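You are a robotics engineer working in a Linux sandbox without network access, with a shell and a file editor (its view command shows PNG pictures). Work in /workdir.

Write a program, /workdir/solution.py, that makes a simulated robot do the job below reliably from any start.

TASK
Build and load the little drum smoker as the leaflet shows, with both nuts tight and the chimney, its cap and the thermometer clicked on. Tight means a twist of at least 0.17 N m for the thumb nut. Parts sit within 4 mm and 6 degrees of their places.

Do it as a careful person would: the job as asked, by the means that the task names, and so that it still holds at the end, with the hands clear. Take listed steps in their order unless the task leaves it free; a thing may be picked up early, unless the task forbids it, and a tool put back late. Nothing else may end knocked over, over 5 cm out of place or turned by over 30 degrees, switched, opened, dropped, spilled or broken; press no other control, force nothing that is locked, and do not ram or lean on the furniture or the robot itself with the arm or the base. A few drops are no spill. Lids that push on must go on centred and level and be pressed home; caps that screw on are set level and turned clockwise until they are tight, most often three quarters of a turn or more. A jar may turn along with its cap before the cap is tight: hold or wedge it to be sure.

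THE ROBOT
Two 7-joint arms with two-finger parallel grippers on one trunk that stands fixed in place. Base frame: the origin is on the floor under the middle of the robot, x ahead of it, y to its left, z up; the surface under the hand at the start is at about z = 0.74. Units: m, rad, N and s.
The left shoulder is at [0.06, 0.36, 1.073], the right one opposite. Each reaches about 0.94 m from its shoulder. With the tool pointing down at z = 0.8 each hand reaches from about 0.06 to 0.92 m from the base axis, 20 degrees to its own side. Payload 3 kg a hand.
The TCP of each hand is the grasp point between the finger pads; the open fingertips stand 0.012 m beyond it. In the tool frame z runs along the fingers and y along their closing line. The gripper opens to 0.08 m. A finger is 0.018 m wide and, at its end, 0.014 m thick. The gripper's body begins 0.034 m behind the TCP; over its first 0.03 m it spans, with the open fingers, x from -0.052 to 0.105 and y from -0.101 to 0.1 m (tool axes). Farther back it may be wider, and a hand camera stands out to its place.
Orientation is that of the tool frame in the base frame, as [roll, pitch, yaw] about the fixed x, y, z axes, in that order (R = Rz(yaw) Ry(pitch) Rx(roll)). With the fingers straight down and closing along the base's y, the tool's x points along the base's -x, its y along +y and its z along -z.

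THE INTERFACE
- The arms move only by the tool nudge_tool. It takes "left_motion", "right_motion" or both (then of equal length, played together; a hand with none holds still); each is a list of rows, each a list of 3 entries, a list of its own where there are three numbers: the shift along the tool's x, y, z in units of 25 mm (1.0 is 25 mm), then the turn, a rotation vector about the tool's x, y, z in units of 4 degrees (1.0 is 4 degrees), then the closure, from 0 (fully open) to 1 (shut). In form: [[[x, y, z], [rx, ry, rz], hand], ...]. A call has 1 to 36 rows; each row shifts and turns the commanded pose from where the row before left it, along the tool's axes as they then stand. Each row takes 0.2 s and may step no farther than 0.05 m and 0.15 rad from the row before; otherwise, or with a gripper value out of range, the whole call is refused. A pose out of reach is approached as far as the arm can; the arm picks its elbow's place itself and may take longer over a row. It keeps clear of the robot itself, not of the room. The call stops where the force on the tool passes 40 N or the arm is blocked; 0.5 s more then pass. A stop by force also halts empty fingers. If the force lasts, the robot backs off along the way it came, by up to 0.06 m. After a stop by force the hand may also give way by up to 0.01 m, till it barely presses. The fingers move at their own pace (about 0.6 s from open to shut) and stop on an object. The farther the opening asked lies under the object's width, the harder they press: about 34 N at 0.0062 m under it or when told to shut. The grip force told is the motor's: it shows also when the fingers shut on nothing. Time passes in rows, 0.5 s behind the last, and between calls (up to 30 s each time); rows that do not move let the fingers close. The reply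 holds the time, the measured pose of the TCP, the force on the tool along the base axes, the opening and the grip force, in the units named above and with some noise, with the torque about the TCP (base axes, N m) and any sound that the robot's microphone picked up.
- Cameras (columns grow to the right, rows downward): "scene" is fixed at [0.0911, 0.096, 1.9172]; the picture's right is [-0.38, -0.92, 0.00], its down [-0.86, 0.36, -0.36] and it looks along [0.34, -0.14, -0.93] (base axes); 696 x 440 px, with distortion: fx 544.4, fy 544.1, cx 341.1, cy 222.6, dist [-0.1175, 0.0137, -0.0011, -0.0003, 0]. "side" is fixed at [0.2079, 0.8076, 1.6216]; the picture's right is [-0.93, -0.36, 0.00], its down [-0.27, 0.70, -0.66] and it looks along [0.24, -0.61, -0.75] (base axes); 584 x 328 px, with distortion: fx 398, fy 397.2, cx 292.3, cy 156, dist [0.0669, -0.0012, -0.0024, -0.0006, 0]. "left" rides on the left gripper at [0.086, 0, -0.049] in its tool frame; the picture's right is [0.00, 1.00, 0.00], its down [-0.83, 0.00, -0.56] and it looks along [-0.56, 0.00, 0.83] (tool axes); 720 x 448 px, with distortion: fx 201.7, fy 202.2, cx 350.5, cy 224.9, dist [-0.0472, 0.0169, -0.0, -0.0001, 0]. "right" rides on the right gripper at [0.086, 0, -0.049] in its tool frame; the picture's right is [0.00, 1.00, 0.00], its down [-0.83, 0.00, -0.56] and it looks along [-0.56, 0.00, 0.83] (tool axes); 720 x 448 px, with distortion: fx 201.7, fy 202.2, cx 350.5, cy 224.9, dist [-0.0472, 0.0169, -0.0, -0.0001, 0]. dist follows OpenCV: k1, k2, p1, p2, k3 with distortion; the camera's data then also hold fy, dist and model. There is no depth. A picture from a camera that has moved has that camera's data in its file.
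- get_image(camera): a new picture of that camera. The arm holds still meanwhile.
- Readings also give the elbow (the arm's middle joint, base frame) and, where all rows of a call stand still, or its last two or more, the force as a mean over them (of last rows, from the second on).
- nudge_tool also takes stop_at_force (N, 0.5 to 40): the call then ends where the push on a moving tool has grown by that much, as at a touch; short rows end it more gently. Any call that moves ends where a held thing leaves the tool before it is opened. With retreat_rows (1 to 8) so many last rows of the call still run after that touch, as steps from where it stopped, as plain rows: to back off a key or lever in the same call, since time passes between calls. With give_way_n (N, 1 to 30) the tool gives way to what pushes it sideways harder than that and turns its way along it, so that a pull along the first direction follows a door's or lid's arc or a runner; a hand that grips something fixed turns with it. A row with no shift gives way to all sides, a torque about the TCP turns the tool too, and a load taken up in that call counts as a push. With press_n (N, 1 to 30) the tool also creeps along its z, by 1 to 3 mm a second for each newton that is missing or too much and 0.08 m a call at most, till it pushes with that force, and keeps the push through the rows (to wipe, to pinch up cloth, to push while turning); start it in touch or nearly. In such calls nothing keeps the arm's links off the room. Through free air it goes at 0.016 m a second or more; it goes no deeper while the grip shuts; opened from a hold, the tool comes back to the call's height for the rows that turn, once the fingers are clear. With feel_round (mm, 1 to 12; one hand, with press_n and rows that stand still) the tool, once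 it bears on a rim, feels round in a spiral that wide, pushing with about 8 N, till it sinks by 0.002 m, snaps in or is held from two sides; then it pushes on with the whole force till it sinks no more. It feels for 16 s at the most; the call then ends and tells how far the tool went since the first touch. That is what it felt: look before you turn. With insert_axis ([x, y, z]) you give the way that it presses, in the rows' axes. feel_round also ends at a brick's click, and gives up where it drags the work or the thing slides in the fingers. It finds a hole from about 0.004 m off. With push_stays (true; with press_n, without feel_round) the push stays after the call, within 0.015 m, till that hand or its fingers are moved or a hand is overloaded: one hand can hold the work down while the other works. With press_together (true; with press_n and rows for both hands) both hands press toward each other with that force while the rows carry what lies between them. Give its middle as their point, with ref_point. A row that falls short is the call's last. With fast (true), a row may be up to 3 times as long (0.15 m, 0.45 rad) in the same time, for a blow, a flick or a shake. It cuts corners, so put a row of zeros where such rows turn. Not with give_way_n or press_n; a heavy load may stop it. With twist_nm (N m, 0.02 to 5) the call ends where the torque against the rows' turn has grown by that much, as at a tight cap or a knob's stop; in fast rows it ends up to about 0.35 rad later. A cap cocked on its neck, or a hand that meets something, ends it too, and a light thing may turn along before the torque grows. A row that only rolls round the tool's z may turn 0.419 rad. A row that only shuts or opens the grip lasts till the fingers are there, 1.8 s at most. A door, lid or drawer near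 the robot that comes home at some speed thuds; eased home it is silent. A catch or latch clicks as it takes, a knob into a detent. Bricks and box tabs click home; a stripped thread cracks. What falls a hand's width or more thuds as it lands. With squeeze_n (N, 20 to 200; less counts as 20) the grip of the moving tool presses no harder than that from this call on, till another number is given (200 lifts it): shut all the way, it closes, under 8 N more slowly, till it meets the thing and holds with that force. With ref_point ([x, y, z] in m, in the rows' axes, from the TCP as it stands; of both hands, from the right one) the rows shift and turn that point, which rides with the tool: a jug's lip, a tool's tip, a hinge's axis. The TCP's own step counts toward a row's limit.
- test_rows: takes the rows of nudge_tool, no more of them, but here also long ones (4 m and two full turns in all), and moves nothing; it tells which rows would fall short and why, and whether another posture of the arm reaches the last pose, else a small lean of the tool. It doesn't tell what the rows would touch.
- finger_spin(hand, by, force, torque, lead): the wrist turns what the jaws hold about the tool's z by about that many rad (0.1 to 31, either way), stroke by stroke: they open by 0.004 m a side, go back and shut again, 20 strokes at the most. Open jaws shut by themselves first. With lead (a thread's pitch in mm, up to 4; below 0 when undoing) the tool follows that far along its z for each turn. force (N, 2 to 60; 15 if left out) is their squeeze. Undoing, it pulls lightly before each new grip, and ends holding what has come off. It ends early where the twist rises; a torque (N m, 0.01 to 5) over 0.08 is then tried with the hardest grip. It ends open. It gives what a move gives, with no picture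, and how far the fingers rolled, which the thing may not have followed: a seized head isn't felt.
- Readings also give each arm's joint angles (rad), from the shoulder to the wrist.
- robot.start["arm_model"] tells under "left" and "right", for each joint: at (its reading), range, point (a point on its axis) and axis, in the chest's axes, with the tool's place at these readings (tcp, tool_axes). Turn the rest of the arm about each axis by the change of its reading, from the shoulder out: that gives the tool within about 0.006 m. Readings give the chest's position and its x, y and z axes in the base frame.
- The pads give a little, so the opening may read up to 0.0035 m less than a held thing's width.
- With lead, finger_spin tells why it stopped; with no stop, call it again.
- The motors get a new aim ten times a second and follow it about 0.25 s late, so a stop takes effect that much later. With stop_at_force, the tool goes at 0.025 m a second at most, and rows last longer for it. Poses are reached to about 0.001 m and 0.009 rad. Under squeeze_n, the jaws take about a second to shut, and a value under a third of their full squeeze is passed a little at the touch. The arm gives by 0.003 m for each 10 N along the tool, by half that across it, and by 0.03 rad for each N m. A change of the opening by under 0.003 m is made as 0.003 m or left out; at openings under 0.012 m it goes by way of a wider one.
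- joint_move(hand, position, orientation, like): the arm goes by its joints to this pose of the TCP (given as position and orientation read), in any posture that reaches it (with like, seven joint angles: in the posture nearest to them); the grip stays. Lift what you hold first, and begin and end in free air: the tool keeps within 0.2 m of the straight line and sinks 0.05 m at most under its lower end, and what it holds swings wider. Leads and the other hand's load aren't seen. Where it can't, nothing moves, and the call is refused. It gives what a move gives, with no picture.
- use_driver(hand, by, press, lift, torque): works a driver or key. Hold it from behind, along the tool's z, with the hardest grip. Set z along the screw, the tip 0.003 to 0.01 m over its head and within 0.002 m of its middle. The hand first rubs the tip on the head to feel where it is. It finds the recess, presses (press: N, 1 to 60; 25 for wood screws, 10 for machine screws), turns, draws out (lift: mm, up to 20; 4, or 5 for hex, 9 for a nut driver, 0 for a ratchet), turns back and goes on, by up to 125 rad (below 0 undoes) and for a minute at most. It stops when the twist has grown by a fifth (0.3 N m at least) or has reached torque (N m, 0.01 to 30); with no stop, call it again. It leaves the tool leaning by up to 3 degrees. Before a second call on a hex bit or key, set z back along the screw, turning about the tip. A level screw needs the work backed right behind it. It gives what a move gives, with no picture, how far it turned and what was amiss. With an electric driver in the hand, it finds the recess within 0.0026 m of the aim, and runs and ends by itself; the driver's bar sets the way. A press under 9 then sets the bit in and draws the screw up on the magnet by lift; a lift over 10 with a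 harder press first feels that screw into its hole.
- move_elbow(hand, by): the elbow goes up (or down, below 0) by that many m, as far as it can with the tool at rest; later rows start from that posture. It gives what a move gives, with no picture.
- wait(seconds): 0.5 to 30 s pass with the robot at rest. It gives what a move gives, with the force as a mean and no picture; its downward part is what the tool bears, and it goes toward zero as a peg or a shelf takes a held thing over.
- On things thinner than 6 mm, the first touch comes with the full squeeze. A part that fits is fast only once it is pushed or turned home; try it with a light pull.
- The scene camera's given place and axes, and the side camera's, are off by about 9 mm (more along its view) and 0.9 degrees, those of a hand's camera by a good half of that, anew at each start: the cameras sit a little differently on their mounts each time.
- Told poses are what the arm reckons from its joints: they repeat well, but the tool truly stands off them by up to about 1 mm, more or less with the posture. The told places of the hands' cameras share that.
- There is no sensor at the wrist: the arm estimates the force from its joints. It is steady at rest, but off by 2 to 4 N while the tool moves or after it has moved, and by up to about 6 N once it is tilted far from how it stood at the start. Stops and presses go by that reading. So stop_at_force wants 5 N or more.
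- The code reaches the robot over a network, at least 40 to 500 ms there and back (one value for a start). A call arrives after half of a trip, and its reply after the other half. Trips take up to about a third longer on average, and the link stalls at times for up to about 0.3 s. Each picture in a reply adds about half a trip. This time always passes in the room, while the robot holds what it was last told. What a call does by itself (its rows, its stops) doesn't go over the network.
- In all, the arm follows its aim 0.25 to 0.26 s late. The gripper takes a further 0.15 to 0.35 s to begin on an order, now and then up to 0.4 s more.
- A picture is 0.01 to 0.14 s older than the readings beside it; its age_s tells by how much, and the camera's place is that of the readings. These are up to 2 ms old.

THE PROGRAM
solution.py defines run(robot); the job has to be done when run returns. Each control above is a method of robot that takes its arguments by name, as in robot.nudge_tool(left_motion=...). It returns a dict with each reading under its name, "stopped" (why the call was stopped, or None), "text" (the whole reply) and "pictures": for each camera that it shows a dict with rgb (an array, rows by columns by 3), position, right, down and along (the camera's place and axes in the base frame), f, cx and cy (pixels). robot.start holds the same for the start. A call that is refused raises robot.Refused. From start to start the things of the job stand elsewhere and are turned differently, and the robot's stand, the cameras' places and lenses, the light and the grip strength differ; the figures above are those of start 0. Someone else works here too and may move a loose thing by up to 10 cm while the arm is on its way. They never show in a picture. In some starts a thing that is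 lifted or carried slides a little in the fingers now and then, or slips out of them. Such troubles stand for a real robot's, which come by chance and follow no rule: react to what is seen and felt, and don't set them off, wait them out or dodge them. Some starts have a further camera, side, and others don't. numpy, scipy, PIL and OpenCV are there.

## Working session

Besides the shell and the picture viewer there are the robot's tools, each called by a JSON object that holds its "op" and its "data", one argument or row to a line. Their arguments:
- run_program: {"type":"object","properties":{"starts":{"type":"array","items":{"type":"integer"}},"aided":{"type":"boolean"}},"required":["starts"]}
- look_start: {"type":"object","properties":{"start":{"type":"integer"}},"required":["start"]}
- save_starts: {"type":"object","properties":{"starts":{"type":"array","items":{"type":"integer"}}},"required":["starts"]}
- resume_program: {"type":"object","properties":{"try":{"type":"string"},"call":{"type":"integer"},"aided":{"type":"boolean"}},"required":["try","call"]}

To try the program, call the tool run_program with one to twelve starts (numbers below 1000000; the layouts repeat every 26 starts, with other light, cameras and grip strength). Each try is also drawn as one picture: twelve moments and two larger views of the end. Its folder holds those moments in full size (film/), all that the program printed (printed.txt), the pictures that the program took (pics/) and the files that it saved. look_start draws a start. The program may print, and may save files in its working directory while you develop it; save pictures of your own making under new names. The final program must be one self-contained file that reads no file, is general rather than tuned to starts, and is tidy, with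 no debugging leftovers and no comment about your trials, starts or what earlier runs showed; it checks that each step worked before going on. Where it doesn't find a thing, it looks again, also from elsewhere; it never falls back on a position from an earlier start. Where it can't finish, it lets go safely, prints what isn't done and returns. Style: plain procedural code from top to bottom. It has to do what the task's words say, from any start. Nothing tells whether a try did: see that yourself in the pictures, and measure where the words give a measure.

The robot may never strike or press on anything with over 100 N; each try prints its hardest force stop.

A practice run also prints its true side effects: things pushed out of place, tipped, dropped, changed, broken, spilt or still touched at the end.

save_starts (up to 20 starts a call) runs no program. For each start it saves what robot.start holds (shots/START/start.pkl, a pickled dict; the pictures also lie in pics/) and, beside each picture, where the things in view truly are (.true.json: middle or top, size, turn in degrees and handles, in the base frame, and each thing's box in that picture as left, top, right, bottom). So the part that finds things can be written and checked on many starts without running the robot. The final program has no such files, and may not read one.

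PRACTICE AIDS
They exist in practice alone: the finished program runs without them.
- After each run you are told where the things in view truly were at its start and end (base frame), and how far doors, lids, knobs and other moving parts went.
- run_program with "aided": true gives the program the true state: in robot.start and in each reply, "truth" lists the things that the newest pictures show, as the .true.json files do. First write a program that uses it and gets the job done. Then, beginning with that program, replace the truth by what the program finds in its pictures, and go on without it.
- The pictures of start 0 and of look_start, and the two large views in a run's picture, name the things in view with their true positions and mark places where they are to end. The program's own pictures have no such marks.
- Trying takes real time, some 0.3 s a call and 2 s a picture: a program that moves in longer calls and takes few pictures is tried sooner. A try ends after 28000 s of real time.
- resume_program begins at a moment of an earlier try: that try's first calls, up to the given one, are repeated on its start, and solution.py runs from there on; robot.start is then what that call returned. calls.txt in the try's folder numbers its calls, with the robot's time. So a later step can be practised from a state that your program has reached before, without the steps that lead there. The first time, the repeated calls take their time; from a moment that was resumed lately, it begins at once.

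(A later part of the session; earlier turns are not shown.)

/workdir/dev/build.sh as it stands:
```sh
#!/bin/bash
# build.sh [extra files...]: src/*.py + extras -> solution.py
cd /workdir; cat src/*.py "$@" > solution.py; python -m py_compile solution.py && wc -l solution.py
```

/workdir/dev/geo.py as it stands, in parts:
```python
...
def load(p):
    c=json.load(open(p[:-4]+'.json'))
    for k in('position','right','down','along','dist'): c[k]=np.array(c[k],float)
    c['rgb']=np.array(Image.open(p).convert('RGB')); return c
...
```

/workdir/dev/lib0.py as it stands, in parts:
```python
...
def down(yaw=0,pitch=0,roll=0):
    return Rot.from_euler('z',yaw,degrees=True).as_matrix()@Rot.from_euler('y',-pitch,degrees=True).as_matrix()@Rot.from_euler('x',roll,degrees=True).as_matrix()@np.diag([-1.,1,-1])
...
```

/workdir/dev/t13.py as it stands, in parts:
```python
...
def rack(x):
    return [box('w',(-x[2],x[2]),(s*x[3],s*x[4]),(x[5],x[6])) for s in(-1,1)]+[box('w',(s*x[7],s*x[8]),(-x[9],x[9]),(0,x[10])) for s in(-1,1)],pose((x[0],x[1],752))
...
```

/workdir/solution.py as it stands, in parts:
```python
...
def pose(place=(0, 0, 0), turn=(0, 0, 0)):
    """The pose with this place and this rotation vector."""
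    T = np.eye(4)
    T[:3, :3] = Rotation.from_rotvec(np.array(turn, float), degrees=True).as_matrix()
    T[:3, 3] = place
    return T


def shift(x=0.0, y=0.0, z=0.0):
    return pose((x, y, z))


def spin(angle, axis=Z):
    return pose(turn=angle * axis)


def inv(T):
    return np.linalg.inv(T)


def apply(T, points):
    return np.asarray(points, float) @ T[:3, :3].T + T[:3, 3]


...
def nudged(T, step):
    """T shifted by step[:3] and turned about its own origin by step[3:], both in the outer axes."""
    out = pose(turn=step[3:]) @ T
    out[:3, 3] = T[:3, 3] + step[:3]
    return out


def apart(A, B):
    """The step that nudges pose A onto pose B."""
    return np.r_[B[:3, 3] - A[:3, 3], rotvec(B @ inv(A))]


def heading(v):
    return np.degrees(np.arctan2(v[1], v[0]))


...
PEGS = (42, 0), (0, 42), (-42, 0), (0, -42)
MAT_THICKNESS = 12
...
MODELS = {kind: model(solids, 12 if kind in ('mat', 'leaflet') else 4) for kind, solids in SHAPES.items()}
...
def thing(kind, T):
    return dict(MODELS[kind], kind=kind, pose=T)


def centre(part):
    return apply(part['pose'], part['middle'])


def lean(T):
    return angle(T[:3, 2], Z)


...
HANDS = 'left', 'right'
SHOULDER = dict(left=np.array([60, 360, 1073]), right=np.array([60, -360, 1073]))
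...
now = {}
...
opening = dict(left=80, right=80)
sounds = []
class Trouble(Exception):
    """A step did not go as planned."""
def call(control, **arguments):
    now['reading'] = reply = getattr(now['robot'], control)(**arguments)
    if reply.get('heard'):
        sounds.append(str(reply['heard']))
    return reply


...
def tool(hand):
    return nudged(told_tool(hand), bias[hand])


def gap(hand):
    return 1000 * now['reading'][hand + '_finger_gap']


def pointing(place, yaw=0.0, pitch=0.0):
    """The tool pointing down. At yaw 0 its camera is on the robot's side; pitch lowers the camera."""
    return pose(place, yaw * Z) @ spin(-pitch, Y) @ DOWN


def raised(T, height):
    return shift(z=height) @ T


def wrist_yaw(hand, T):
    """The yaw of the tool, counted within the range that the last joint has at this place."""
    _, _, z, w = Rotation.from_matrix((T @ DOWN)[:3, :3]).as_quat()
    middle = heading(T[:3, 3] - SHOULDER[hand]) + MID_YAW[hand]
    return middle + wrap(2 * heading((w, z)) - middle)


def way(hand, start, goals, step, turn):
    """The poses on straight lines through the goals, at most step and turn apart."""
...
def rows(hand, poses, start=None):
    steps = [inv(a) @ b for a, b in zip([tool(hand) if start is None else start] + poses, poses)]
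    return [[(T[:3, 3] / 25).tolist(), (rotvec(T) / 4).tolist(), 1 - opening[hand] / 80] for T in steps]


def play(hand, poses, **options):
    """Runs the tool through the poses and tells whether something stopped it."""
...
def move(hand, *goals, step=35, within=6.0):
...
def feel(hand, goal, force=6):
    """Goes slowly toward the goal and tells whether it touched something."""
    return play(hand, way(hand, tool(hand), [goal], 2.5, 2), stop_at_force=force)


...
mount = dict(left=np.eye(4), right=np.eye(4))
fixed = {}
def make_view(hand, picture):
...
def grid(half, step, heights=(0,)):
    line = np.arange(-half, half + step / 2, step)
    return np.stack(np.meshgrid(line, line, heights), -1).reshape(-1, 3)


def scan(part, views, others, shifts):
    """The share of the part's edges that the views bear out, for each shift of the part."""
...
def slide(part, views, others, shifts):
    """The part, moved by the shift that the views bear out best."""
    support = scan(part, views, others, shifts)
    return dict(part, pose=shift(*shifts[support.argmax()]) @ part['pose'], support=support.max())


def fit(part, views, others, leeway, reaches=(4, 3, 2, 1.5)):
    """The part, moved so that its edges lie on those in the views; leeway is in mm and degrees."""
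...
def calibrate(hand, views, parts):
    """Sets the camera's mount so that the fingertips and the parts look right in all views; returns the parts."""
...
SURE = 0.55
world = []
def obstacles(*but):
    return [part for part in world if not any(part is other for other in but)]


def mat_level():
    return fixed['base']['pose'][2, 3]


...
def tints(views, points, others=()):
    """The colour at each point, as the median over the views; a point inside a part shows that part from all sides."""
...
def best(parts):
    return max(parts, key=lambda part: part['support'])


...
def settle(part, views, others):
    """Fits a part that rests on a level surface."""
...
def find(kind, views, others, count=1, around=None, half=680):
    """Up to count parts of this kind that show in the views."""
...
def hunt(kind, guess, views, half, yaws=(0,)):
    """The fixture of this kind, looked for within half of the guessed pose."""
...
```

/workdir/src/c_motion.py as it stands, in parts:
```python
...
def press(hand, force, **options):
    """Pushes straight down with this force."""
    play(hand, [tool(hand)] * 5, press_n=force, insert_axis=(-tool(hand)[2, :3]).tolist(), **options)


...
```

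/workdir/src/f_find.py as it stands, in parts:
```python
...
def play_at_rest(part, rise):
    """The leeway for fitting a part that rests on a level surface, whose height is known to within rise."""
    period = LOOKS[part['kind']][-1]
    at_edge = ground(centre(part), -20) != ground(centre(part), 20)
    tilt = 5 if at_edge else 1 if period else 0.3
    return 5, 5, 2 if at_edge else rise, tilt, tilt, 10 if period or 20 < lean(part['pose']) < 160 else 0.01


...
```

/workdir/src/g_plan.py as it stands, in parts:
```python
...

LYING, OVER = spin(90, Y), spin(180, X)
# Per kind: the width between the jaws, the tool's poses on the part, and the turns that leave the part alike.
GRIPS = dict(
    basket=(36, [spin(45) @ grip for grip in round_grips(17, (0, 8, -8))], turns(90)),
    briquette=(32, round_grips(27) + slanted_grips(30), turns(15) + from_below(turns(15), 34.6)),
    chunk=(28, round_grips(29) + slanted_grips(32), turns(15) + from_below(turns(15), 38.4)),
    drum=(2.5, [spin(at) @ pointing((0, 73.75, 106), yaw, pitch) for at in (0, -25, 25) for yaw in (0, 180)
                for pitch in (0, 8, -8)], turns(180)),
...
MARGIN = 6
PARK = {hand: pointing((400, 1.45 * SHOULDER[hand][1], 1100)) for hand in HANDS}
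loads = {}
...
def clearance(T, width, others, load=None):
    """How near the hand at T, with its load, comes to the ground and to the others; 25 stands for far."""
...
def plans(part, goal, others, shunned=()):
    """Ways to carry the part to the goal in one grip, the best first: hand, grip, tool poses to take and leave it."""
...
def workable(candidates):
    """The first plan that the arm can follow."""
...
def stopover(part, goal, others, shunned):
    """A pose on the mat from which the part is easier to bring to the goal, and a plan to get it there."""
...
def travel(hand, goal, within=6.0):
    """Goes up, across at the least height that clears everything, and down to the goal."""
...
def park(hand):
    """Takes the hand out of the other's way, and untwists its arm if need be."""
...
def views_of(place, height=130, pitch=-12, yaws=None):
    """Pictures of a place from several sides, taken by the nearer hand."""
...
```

```bash
cd /workdir && cat > src/h_handle.py <<'E'


# ---------------------------------------------------------------- taking and setting down

def forget(part):
    world[:] = obstacles(part)


def carried(hand):
    return dict(loads[hand], pose=tool(hand) @ loads[hand]['pose'])


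def holds(hand):
    width = GRIPS[loads[hand]['kind']][0]
    return max(width - 4.5, 0.8) < gap(hand) < width + 3


def take(hand, part, grip, T):
    """Grips the part with the tool at about T."""
    kind, expected = part['kind'], dict(part, pose=T @ inv(grip))
    opening[hand] = GRIPS[kind][0] + 2 * MARGIN
    travel(hand, raised(T, 60))
    seen = track(expected, [look(hand)], obstacles(part), grid(6, 1.5), play_at_rest(expected, 0.4))
    part['doubtful'] = True
    if seen['support'] < (0.28 if part.get('looked at') else 0.4):
        raise Trouble(f'the {kind} is not where it was')
    T = seen['pose'] @ grip
    if feel(hand, raised(T, 45), T, step=5, force=9) and feel(hand, T, force=8):
        raise Trouble(f'the fingers met something beside the {kind}')
    opening[hand] = 0
    play(hand, [tool(hand)])
    held = inv(tool(hand)) @ seen['pose']
    loads[hand] = dict(seen, pose=shift(y=-(held @ grip)[1, 3]) @ held, taken=T)
    forget(part)
    if not holds(hand):
        raise Trouble(f'the jaws missed the {kind}')


def measure_load(hand, gripped, view, margin):
    """Sees whether the load still sits in the fingers as it was gripped, or has slid or swung."""
    shifts = np.array([(x, 0, z) for x in np.arange(-9, 9.1, 1.5) for z in np.arange(-6, 16, 1.5)])
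    swung = [dict(gripped, pose=spin(turn, Y) @ gripped['pose']) for turn in (-16, -8, 8, 16)]
    loads[hand] = track(gripped, [dict(view, tool=np.eye(4))], [], shifts, (2, 0.4, 2, 1.5, 4, 1.5), swung, margin)
    if not holds(hand) or loads[hand]['support'] < 0.2:
        raise Trouble(f'the {gripped["kind"]} has slipped')


def follow(host, views, hiding=()):
    """Measures the host anew, and moves all that is built along with it."""
    others = obstacles(host) + list(hiding)
    seen = track(host, views, others, grid(8, 2), (2, 2, 1, 0.1, 0.1, 1), margin=0)
    if seen['support'] < 0.3:
        others = [other for other in others if not other.get('home')]
        turned = [dict(host, pose=host['pose'] @ spin(yaw)) for yaw in (-20, -10, 10, 20)]
        seen = track(host, views, others, grid(110, 4), (10, 10, 1, 0.1, 0.1, 8), turned)
    if seen['support'] < 0.3:
        raise Trouble(f'the {host["kind"]} does not show where it should')
    step = seen['pose'] @ inv(host['pose'])
    for part in world:
        if part.get('home'):
            part['pose'] = step @ part['pose']


def lower(hand, host, offset, way_in, within):
    """Brings the load down to within so far of its place on the host; returns the height that is left."""
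    def over(step):
        return host['pose'] @ shift(*step) @ offset @ inv(loads[hand]['pose'])

    def height():
        return tool(hand)[2, 3] - over((0, 0, 0))[2, 3]

    gripped, step = loads[hand], 5 if way_in[0][2] > 40 else 3
    for attempt, margin in enumerate((0.1, 0, 0.3)):
        if attempt:
            move(hand, raised(over(way_in[0]), 12), step=10)
        else:
            travel(hand, raised(over(way_in[0]), 12))
        view = look(hand)
        measure_load(hand, gripped, view, margin)
        follow(host, [view], [carried(hand)])
        if clearance(over((0, 0, 0)), gap(hand), world) < -1.5:
            continue
        move(hand, raised(over(way_in[0]), 4), step=6, within=2.5)
        feel(hand, *map(over, way_in), over((0, 0, -2.5)), step=step)
        if height() > within and len(way_in) == 1:
            if attempt:
                press(hand, 8, feel_round=4)
            feel(hand, raised(tool(hand), -height() - 2.5), force=7)
        if not holds(hand):
            raise Trouble(f'the {gripped["kind"]} has slipped')
        if height() < within:
            return height()
    raise Trouble(f'the {gripped["kind"]} does not go in')


def clicked():
    return any('snap' in sound or 'click' in sound for sound in sounds)


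def press_home(hand):
    for force in 15, 22, 30:
        if not clicked():
            press(hand, force)


def release(hand):
    """Opens the jaws and lifts the hand clear; returns the part that it held."""
    part, T = carried(hand), tool(hand)
    del loads[hand]
    world.append(part)
    opening[hand] = min(max(gap(hand), GRIPS[part['kind']][0]) + MARGIN + 2, 80)
    play(hand, [raised(T, height) for height in (0, 8, 18, 30, 48, 65)])
    return part


def set_down(hand, T):
    """Carries the load to the tool pose T and leaves it there, on whatever bears it."""
    travel(hand, raised(T, 20))
    feel(hand, raised(T, -1.5), step=4)
    return release(hand)


def let_go():
    """Puts what a hand holds back where it came from or, failing that, straight down."""
    for hand in list(loads):
        if holds(hand):
            try:
                set_down(hand, loads[hand]['taken'])['doubtful'] = True
            except Trouble:
                if holds(hand):
                    feel(hand, raised(tool(hand), mat_level() - tool(hand)[2, 3]), step=4)
        if hand in loads:
            release(hand)['doubtful'] = True


def confirm(hand, part):
    """Checks in new pictures that the part sits at its pose."""
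    for attempt in range(2):
        views = views_of(centre(part), 90) if attempt else [look(hand)]
        seen = track(part, views, obstacles(part), grid(6, 2, (0, 3, 6)), (2, 2, 2, 3, 3, 3))
        off = apart(part['pose'], seen['pose'])
        if seen['support'] > 0.3 and np.linalg.norm(off[:3]) < 4.5 and np.linalg.norm(off[3:5]) < 6:
            part['pose'] = nudged(part['pose'], off * (1, 1, 0, 0, 0, 1))
            return
    part.update(pose=seen['pose'], doubtful=True)
    raise Trouble(f'the {part["kind"]} does not sit at its place')
E
cat > src/i_survey.py <<'E'


# ---------------------------------------------------------------- the survey, and looking again

LOOSE = dict(drum=1, lid=1, basket=1, rod=2, briquette=4, nut=2, cap=1, chunk=1, chimney=1, thermometer=1)
# Tool poses from the base: ahead, outward, up, yaw toward the outside, pitch.
TOUR = [(-70, 0, 190, 0, 0), (-50, 0, 210, 60, 0), (0, 80, 190, -80, 0), (20, 110, 230, 0, -20), (20, 270, 230, 0, -20),
        (0, 420, 230, -30, -20), (-190, 420, 230, 0, -20), (-190, 260, 230, 0, -20), (-190, 100, 230, 0, -20)]
TABLE_HEIGHT = 740


def tour(hand, place):
    """Pictures of the hand's half of the bench."""
    side, views = np.sign(SHOULDER[hand][1]), []
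    for ahead, out, up, yaw, pitch in TOUR:
        move(hand, pointing(place + (ahead, side * out, up), side * yaw, pitch), within=np.inf)
        views.append(look(hand))
    move(hand, PARK[hand], within=20)
    return views


def find_base():
    """Finds the base, calibrates both hand cameras on it, and returns it with pictures of the whole bench."""
    views = [make_view(hand, now['reading']['pictures'][hand]) for hand in HANDS]
    move('left', PARK['left'], within=20)
    for _ in range(3):
        base = best([slide(thing('base', pose(at, -90 * Z)), [view], [], grid(50, 4))
                     for view in views for at in grid(200, 100) + (600, 50, TABLE_HEIGHT + MAT_THICKNESS)])
        tours = {hand: tour(hand, base['pose'][:3, 3]) for hand in HANDS[::-1]}
        left, right = (calibrate(hand, tours[hand], [base])[0]['pose'] for hand in HANDS)
        base, views = thing('base', nudged(left, apart(left, right) / 2)), tours['left'][:2]
        if np.linalg.norm(apart(left, right)) < 4 and scan(base, views, [], np.zeros((1, 3)))[0] > 0.3:
            return base, tours['left'] + tours['right']
        mount.update(left=np.eye(4), right=np.eye(4))
    raise Trouble('the base was not found')


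def survey():
    """Fills the world with what stands on the bench, and returns the base."""
    base, views = find_base()
    world.append(base)
    base['home'], fixed['level'] = True, base['pose'][2, 3]
    fixed['mat'] = hunt('mat', base['pose'] @ shift(0, -73), views, 40)
    fixed['mat tint'] = np.median(tints(views, apply(fixed['mat']['pose'], grid(1, 0.1) * (350, 150, 0))), 0)
    for kind, guess, half, yaws in (('rack', shift(-205, -20), 40, [0]), ('block', shift(-205, -190), 6, [0]),
                                    ('leaflet', shift(30, 155, -7) @ spin(-30, X), 80, range(-18, 19, 3))):
        fixed[kind] = hunt(kind, base['pose'] @ guess, views, half, yaws)
        world.append(fixed[kind])
    for along in -60, -20, 20, 60:
        world.append(hunt('hanger', fixed['rack']['pose'] @ shift(0, along, 98) @ spin(90), views, 6))
    for kind, count in LOOSE.items():
        world.extend(part for part in find(kind, views, world, count)[:count] if part['support'] > 0.4)
    for rod in loose_parts('rod'):
        x, y, z = centre(rod)
        if z > mat_level() + 10:
            world.append(thing('rests', shift(x, y, mat_level()) @ spin(heading(rod['pose'][:3, 2]))))
    return base


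def loose_parts(kind):
    return [part for part in world if part['kind'] == kind and not part.get('home')]


def look_for(kind, place, guess=None):
    """Takes new pictures around the place, and adds the part of this kind that they show to the world."""
    views, found = views_of(np.r_[place[:2], mat_level() + 20]), []
    if guess:
        guess = slide(guess, views, world, grid(9, 3, (-6, -3, 0, 3, 6)))
        found.append(fit(guess, views, world, (5, 5, 5, 8, 8, 8)))
    if not found or found[0]['support'] < SURE:
        found += find(kind, views, world, 1, place, 200)
    if found and best(found)['support'] > 0.4:
        world.append({**best(found), 'doubtful': False, 'looked at': True})


def orient_chimney(part):
    """Sees which end of the chimney is its top: that one is bevelled outside, the foot inside."""
    axis = heading(part['pose'][:3, 2]) if 45 < lean(part['pose']) < 135 else 90
    views = views_of(centre(part), 48, 12, (axis, axis + 180))
    ends = [dict(part, pose=part['pose'] @ turn) for turn in (np.eye(4), END_OVER_END)]
    seen = best([settle(slide(end, views, obstacles(part), grid(3, 1)), views, obstacles(part)) for end in ends])
    part.update(seen if seen['support'] > 0.35 else {'doubtful': True}, oriented=seen['support'] > 0.35)


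def at_hand(kind):
    """The loose parts of this kind, after another look at all that is in doubt or missing."""
    for part in [part for part in world if part.get('doubtful')]:
        forget(part)
        look_for(part['kind'], centre(part), part)
    for x, y in (0, -120), (250, 0), (-280, -40), (330, -150), (480, 80), (-480, 0), (100, 170):
        if not loose_parts(kind):
            look_for(kind, apply(fixed['mat']['pose'], (x, y, 0)))
    if not loose_parts(kind):
        raise Trouble(f'no {kind} was found')
    for part in loose_parts(kind):
        if kind == 'chimney' and not part.get('oriented'):
            orient_chimney(part)
            if not part['oriented']:
                raise Trouble('the chimney is not where it was')
    return loose_parts(kind)
E
sed -i "s/^LYING, OVER = spin(90, Y), spin(180, X)/LYING, OVER = spin(90, Y), spin(180, X)\nEND_OVER_END = shift(z=48) @ OVER/" src/g_plan.py
cat > src/j_steps.py <<'E'


# ---------------------------------------------------------------- the steps

CLICKING = 'thermometer', 'chimney', 'cap'
# Holds on a nut, from the foot of its stud with x pointing inward: the tool's pose, and how far it swings each way.
RUN_DOWN = [(pointing((-6, 0, 25.5), 0, 14.5), swing) for swing in (36, 30, 22, 12)]
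TIGHTEN = [(pointing((x, 0, z), 0, pitch), 8) for x, z, pitch in ((-2, 20.5, 19), (-3, 21.5, 16.5), (-5, 22, 14), (-6, 24, 14))]
THREAD_TURNS = 7
NUT_OPENING = 33


def choose(kind, goal, shunned):
    """A part of this kind, a pose to leave it at on the way or None, and the plan that carries it."""
    parts = sorted(at_hand(kind), key=lambda part: np.linalg.norm(centre(part) - goal[:3, 3]))
    for part in parts:
        plan = workable(plans(part, goal, obstacles(part), shunned))
        if plan:
            return part, None, plan
    part = parts[len(shunned) % len(parts)]
    return part, *stopover(part, goal, obstacles(part), shunned)


def push_on_top(hand, part):
    """Presses a part home with the fingertips."""
    top = apply(part['pose'], Z * part['cloud'][:, 2].max())
    T = pointing(top + 12 * Z, wrist_yaw(hand, tool(hand)))
    opening[hand] = 10 if part['kind'] == 'chimney' else 0
    travel(hand, raised(T, 20))
    feel(hand, T)
    press_home(hand)
    move(hand, raised(T, 50), within=20)


def install(kind, host, offset, *way_in):
    """Fits a loose part of this kind at the offset on the host, coming by the steps of way_in; returns it."""
    shunned = []
    for _ in range(8):
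        try:
            part, rest, (hand, grip, T, leave) = choose(kind, host['pose'] @ offset, shunned)
            shunned.append((hand, T))
            take(hand, part, grip, T)
            if rest is not None:
                set_down(hand, leave @ inv(grip) @ inv(loads[hand]['pose']))
                continue
            sounds.clear()
            within = way_in[-1][2] - 4.5 if kind in CLICKING else 3
            height = lower(hand, host, inv(host['pose']) @ leave @ inv(grip), way_in, within)
            if kind in CLICKING:
                press_home(hand)
            if kind == 'chimney' and not clicked() and height < 2:
                loads[hand]['pose'] = loads[hand]['pose'] @ END_OVER_END
                raise Trouble('the chimney is upside down')
            part = release(hand)
            part['pose'] = host['pose'] @ offset
            if kind in CLICKING and not clicked():
                push_on_top(hand, part)
                if not clicked():
                    part['doubtful'] = True
                    raise Trouble(f'the {kind} did not click')
            confirm(hand, part)
            part['home'] = True
            return part
        except Trouble as trouble:
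            print(f'Trying again: {trouble}.')
            let_go()
    raise Trouble(f'the {kind} could not be fitted')


def stud(hand, drum):
    return drum['pose'] @ spin(180 * (hand == 'right')) @ shift(-116, 0, 3.3)


def roomy_hold(foot, choices):
    """The first of these holds that keeps the hand off the drum and the rack."""
    others = [part for part in world if part['kind'] != 'nut']
    rooms = [min(clearance(foot @ spin(yaw) @ grip, NUT_OPENING, others) for yaw in np.linspace(-swing, swing, 9))
             for grip, swing in choices]
    return foot, *choices[np.argmax(np.minimum(rooms, 2.2))]


def strokes(nut_holds, count, length):
    """The hands turn their nuts clockwise together: they open, swing back, shut and swing on in length rows."""
    motion = {}
    for hand, (foot, grip, swing) in nut_holds.items():
        last, motion[hand + '_motion'] = tool(hand), []
        turning = [foot @ spin(yaw) @ grip for yaw in np.linspace(swing, -swing, length + 1)]
        for _ in range(count):
            back = [nudged(last, share * apart(last, turning[0])) for share in (0, 1 / 3, 2 / 3, 1, 1)]
            for opening[hand], poses in (NUT_OPENING, back), (0, turning):
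                motion[hand + '_motion'] += rows(hand, poses, poses[0])
            last = turning[-1]
    if call('nudge_tool', fast=True, **motion)['stopped']:
        raise Trouble('a hand was stopped at its nut')
    if any(abs(gap(hand) - GRIPS['nut'][0]) > 4 for hand in nut_holds):
        raise Trouble('the jaws missed a nut')


def twist(hand, foot):
    """The torque in N m about the stud that the arm reckons."""
    lever = (tool(hand) - foot)[:3, 3] / 1000
    return now['reading'][hand + '_torque'][2] + np.cross(lever, now['reading'][hand + '_wrist_force'])[2]


def open_off_nuts(nut_holds):
    """Opens the jaws; returns for each hand the twist that it bore till then."""
    loaded = {hand: twist(hand, hold[0]) for hand, hold in nut_holds.items()}
    opening.update({hand: NUT_OPENING for hand in nut_holds})
    call('nudge_tool', **{hand + '_motion': rows(hand, [tool(hand)]) for hand in nut_holds})
    return {hand: loaded[hand] - twist(hand, hold[0]) for hand, hold in nut_holds.items()}


def sight_studs(drum, hands):
    """The foot of each hand's stud as that hand's camera sees it."""
    feet = {}
    for hand in hands:
        follow(drum, [look(hand)])
        feet[hand] = stud(hand, drum)
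    return feet


def reach_nuts(drum):
    """Brings each hand down round the nut on its side; returns the feet of the studs."""
    for hand in HANDS:
        if np.linalg.norm((tool(hand) - stud(hand, drum))[:2, 3]) > 60:
            park(hand)
    grip, feet = RUN_DOWN[0][0], {}
    for hand in HANDS:
        opening[hand] = NUT_OPENING + 4
        travel(hand, raised(stud(hand, drum) @ grip, 35))
        feet.update(sight_studs(drum, [hand]))
        if feel(hand, raised(feet[hand] @ grip, 25), feet[hand] @ grip, step=4, force=9):
            raise Trouble('the fingers met something beside a nut')
    return feet


def run_down(feet, angle):
    nut_holds = {hand: roomy_hold(foot, RUN_DOWN) for hand, foot in feet.items()}
    swing = min(hold[2] for hold in nut_holds.values())
    for _ in range(int(np.ceil(angle / (8 * swing)))):
        strokes({hand: (*hold[:2], swing) for hand, hold in nut_holds.items()}, 4, 3)
    open_off_nuts(nut_holds)


def is_tight(twists):
    """Whether the nut has stood against eight long strokes in a row, in each of which the pads slid on it."""
    return len(twists) >= 8 and min(np.mean(twists[-8:-4]), np.mean(twists[-4:])) > 0.07


def tighten(drum, nuts):
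    """Screws both nuts down, one with each hand, and turns on till they hold against the full grip."""
    twists, to_turn = {hand: [] for hand in HANDS}, 360 * THREAD_TURNS
    for _ in range(3):
        try:
            feet = reach_nuts(drum)
            run_down(feet, to_turn)
            to_turn, feet = 0, sight_studs(drum, HANDS)
            nut_holds = {hand: roomy_hold(foot, TIGHTEN) for hand, foot in feet.items()}
            for _ in range(28):
                slack = [hand for hand in HANDS if len(twists[hand]) >= 3 and np.mean(twists[hand][-3:]) < 0.04]
                if slack:
                    run_down({hand: feet[hand] for hand in slack}, 400)
                    twists.update({hand: [] for hand in slack})
                nut_holds = {hand: hold for hand, hold in nut_holds.items() if not is_tight(twists[hand])}
                if nut_holds:
                    strokes(nut_holds, 1, 20)
                    for hand, torque in open_off_nuts(nut_holds).items():
                        twists[hand].append(torque)
        except Trouble as trouble:
            print(f'Trying again: {trouble}.')
        for hand in HANDS:
            opening[hand] = NUT_OPENING + 4
            play(hand, [raised(tool(hand), height) for height in (0, 10, 25, 45)])
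        if all(is_tight(twists[hand]) for hand in HANDS):
            for hand, nut in zip(HANDS, nuts):
                nut['pose'] = stud(hand, drum)
            return
    raise Trouble('the nuts did not come tight')


def build(to_do):
    """Works through the leaflet, and strikes each step off the list once it is done."""
    base = survey()
    basket = install('basket', base, shift(z=28), (0, 0, 45))
    to_do.remove('basket')
    install('chunk', basket, shift(z=3), (0, 0, 10))
    for x, y in PEGS:
        install('briquette', basket, shift(x, y, 3), (0, 0, 20))
    to_do.remove('fuel')
    drum = install('drum', base, shift(z=70.7), (0, 0, 19))
    to_do.remove('drum')
    tighten(drum, [install('nut', drum, shift(x, 0, 9.5), (0, 0, 9)) for x in (-116, 116)])
    to_do.remove('nuts')
    for y in 24, -24:
        install('rod', drum, shift(0, y, 102) @ LYING, (0, -0.4 * y, 25), (0, -0.4 * y, 11), (0, 0, 11))
    to_do.remove('rods')
    for x in 42, 14, -14, -42:
        install('hanger', drum, shift(x, 0, 107.3), (0, 0, 90))
    to_do.remove('sausages')
    lid = install('lid', drum, shift(z=111.2), (0, 0, 12))
    to_do.remove('lid')
    install('thermometer', lid, shift(-46, 0, 39), (0, 0, 21))
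    to_do.remove('thermometer')
    chimney = install('chimney', lid, shift(45, 0, 38), (0, 0, 12.5))
    to_do.remove('chimney')
    install('cap', chimney, shift(z=38.3), (0, 0, 12.5))
    to_do.remove('cap')


def run(robot):
    now.update(robot=robot, reading=robot.start)
    to_do = ['basket', 'fuel', 'drum', 'nuts', 'rods', 'sausages', 'lid', 'thermometer', 'chimney', 'cap']
    try:
        build(to_do)
    except Trouble as trouble:
        print(f'Stopped because {trouble}. Not done: {", ".join(to_do)}.')
    else:
        print('The smoker is built and loaded.')
    try:
        let_go()
        for hand in HANDS if 'mat' in fixed else ():
            park(hand)
    except Trouble as trouble:
        print(f'The hands are not parked: {trouble}.')
E
cat > dev/dbg.py <<'E'


# ---------------------------------------------------------------- dev
import pickle, time, os, sys, traceback, builtins
np.set_printoptions(precision=1, suppress=True, linewidth=200)
DEV = dict(n=0, log=None, done=[], skip=0, stop=99, S=np.eye(4), t0=time.time(), path=None, pics=[])
def log(*a):
    if DEV['log'] is None: DEV['log'] = open('log.txt', 'w')
    builtins.print(*a, file=DEV['log'], flush=True)
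def print(*a): builtins.print(*a); log('!!', *a)
class Spy:
    def __init__(s, r): s.r = r; s.start = r.start; s.Refused = r.Refused
    def __getattr__(s, name):
        def f(**k):
            try: out = getattr(s.r, name)(**k)
            except s.Refused as e: log('REFUSED', name, e); raise
            DEV['n'] += 1
            if 'truth' in out: DEV['truth'] = out['truth']
            if name == 'test_rows':
                if any('fall short' in x for x in out): log(DEV['n'], 'test', out['text'][:170])
                return out
            if name == 'get_image': log(DEV['n'], 'pic', k['camera']); return out
            known = ('clock', 'chest', 'left_', 'right_', 'pictures', 'text', 'stopped', 'truth', 'left joints allow', 'right joints allow')
            extra = {a: b for a, b in out.items() if not a.startswith(known)}
            opts = {a: b for a, b in k.items() if 'motion' not in a and a not in ('insert_axis', 'position', 'orientation', 'like')}
            now['reading'] = out
            for h in [h for h in HANDS if h + '_motion' in k or k.get('hand') == h]:
                T = tool(h)
                log(DEV['n'], 't%.0f' % out['clock'], h[0], name[:5], len(k.get(h + '_motion', [])), opts or '', apply(inv(DEV['S']), T[:3, 3]), 'y%.0f l%.1f' % (wrist_yaw(h, T), 180 - lean(T)),
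                    'F', np.array(out[h + '_wrist_force']), 'Mz%.2f' % out[h + '_torque'][2], 'gap %.1f/%.0f' % (gap(h), out[h + '_finger_force']), 'q3 %.1f' % out[h + '_joint angles'][2], out['stopped'] or '', extra or '')
            return out
        return f
STATE = 'bias opening mount fixed world loads'.split()
def slim(x):
    if isinstance(x, dict) and 'cloud' in x: return {k: v for k, v in x.items() if k not in ('cloud', 'solids', 'middle', 'radius')}
    return x
def save(name):
    st = {k: globals()[k] for k in STATE}
    idx = [next((i for i, p in enumerate(world) if p is d), None) for d in DEV['done']]
    for k, i in enumerate(idx):
        if i is not None: world[i]['step'] = k
    st['world'] = [slim(p) for p in world]; st['fixed'] = {k: slim(v) for k, v in fixed.items()}
    pickle.dump((st, DEV['n'], len(idx), DEV['S'], DEV['start']), open(f'state_{name}.pkl', 'wb')); log('## saved', name, 'at call', DEV['n'], 'real %.0f' % (time.time() - DEV['t0']), 'cpu %.0f' % time.process_time())
def restore(path):
    st, DEV['n'], DEV['skip'], DEV['S'], DEV['start'] = pickle.load(open(path, 'rb'))
    fat = lambda x: {**MODELS[x['kind']], **x} if isinstance(x, dict) else x
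    st['world'] = [fat(p) for p in st['world']]; st['fixed'] = {k: fat(v) for k, v in st['fixed'].items()}
    for k, v in st.items():
        globals()[k].clear(); (globals()[k].extend if isinstance(v, list) else globals()[k].update)(v)
def true_near(part):
    c = centre(part); ts = [t for t in DEV.get('truth', []) if part['kind'] == t['name'].split()[-1].replace('bowl', 'base').replace('chunk', 'chunk')]
    if not ts: return ''
    t = min(ts, key=lambda t: np.linalg.norm(np.array(t['centre']) * 1000 - c))
    return 'T%s tilt %s yaw %s' % (np.array(t['centre']) * 1000 - c, t['tilt'], t['yaw'])
def show(part): return '%s %s l%.1f y%.1f s%.2f %s' % (part['kind'], apply(inv(DEV['S']), part['pose'][:3, 3]), lean(part['pose']), heading(part['pose'][:3, 0]), part.get('support', 0), true_near(part))
class Enough(Exception): pass
def wrap_step(name):
    f = globals()[name]
    def g(*a, **k):
        i = len(DEV['done'])
        if i < DEV['skip']:
            out = next((p for p in world if p.get('step') == i), None); DEV['done'].append(out); return out
        if i > DEV['stop']: raise Enough
        log('==', i, name, a[0] if a and isinstance(a[0], str) else '')
        out = f(*a, **k); DEV['done'].append(out)
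        if name == 'survey':
            DEV['S'] = out['pose'].copy(); log(out['pose'][:3, 3], {h: apart(np.eye(4), mount[h]) for h in HANDS})
            for p in world: log('  ', show(p))
        save('%02d' % i); return out
    globals()[name] = g
for _n in 'survey', 'install', 'tighten': wrap_step(_n)
_track, _open, _choose, _orient, _look_for, _lower, _run, _look, _hold = track, open_off_nuts, choose, orient_chimney, look_for, lower, run, look, roomy_hold
def track(part, views, others, shifts, leeway, guesses=(), margin=0.08):
    out = _track(part, views, others, shifts, leeway, guesses, margin); who = sys._getframe(1).f_code.co_name
    inhand = who == 'measure_load'
    pickle.dump((who, slim(part), [slim(o) for o in others], shifts, leeway, [slim(g) for g in guesses], margin, [(v['n'], v['gap'], v['tool'], v['hand']) for v in views], dict(mount), slim(out)), open('tracks.pkl', 'ab'))
    log('  ', who, apart(part['pose'], out['pose']), show(dict(out, pose=tool(views[0]['hand']) @ out['pose']) if inhand else out)); return out
def look(hand):
    v = _look(hand); DEV['pics'].append(DEV['n']); v['n'] = len(DEV['pics']); return v
def open_off_nuts(h):
    out = _open(h); log('   twist', {k: round(v, 2) for k, v in out.items()}, [(t['centre'], t['yaw']) for t in DEV.get('truth', []) if 'nut' in t['name']]); return out
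def roomy_hold(foot, ch):
    out = _hold(foot, ch); log('   hold', out[1][:3, 3], out[2]); return out
def choose(*a):
    t = time.process_time(); out = _choose(*a); hand, grip, T, leave = out[2]
    log('   plan', show(out[0]), 'STOPOVER' if out[1] is not None else '', hand, grip[:3, 3], 'pitch %.0f' % (180 - lean(grip)), 'cpu %.1f' % (time.process_time() - t)); return out
def orient_chimney(part):
    _orient(part); log('   oriented', show(part), part['pose'][:3, 2])
def look_for(kind, *a):
    _look_for(kind, *a); log('   look_for', kind, [show(p) for p in loose_parts(kind)])
def lower(*a):
    out = _lower(*a); log('   lowered %.1f' % out); return out
def run(robot):
    DEV['start'] = {k: v for k, v in robot.start.items() if 'joint' in k}; DEV['truth'] = robot.start.get('truth', [])
    if DEV['path']: restore(DEV['path'])
    spy = Spy(robot); spy.start = dict(robot.start)
    class R(dict):
        pass
    try: _run(spy)
    except Enough: log('enough')
    log('real %.0f' % (time.time() - DEV['t0']), 'cpu %.0f' % time.process_time())
E
dev/build.sh && python - <<'E'
import subprocess
print(subprocess.run("python -m pyflakes solution.py; python -m pycodestyle --max-line-length=125 solution.py | head",shell=True,capture_output=True,text=True))
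E
```

```text
1472 solution.py
CompletedProcess(args='python -m pyflakes solution.py; python -m pycodestyle --max-line-length=125 solution.py | head', returncode=0, stdout='', stderr='
python3.13: No module named pyflakes\n
python3.13: No module named pycodestyle\n')
```

```bash
cd /workdir; ls; ls src dev runs; wc -l src/*
```

```text
__pycache__
dev
pics
runs
shots
solution.py
src
start0
v
dev:
ba.py
build.sh
cal.pkl
common.py
dbg.py
dim.py
geo.py
lg.sh
lib0.py
m0.pkl
m1.pkl
mont.py
o1.txt
o2.txt
shape.py
src_old
t0.py
t1.py
t10.py
t11.py
t12.py
t13.py
t14.py
t15.py
t16.py
t17.py
t18.py
t2.py
t20.py
t21.py
t22.py
t23.py
t24.py
t25.py
t26.py
t27.py
t3.py
t4.py
t5.py
t6.py
t7.py
t8.py
t9.py
w.pkl
w0.pkl
w11.pkl
x1.py
x2.py
x3.py
x4.py
x5.py
x6.py
x7.py

runs:
003_start1
004_start0
005_start0
006_start0
006_start13
006_start4
007_start0
008_start0
009_start0
010_start0
011_start0
011_start11
011_start12
011_start13
011_start17
011_start2
011_start21
011_start24
011_start3
011_start5
011_start7
011_start9
012_start0
013_start0
014_start0
015_start0
016_start0
017_start0
018_start0
019_start0
020_start0
021_start0
022_start0
023_start0
024_start0
025_start0

src:
a_geom.py
b_parts.py
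c_motion.py
d_see.py
e_calib.py
f_find.py
g_plan.py
h_handle.py
i_survey.py
j_steps.py
  196 src/a_geom.py
   76 src/b_parts.py
  123 src/c_motion.py
  201 src/d_see.py
   47 src/e_calib.py
  158 src/f_find.py
  201 src/g_plan.py
  146 src/h_handle.py
  100 src/i_survey.py
  224 src/j_steps.py
 1472 total
```

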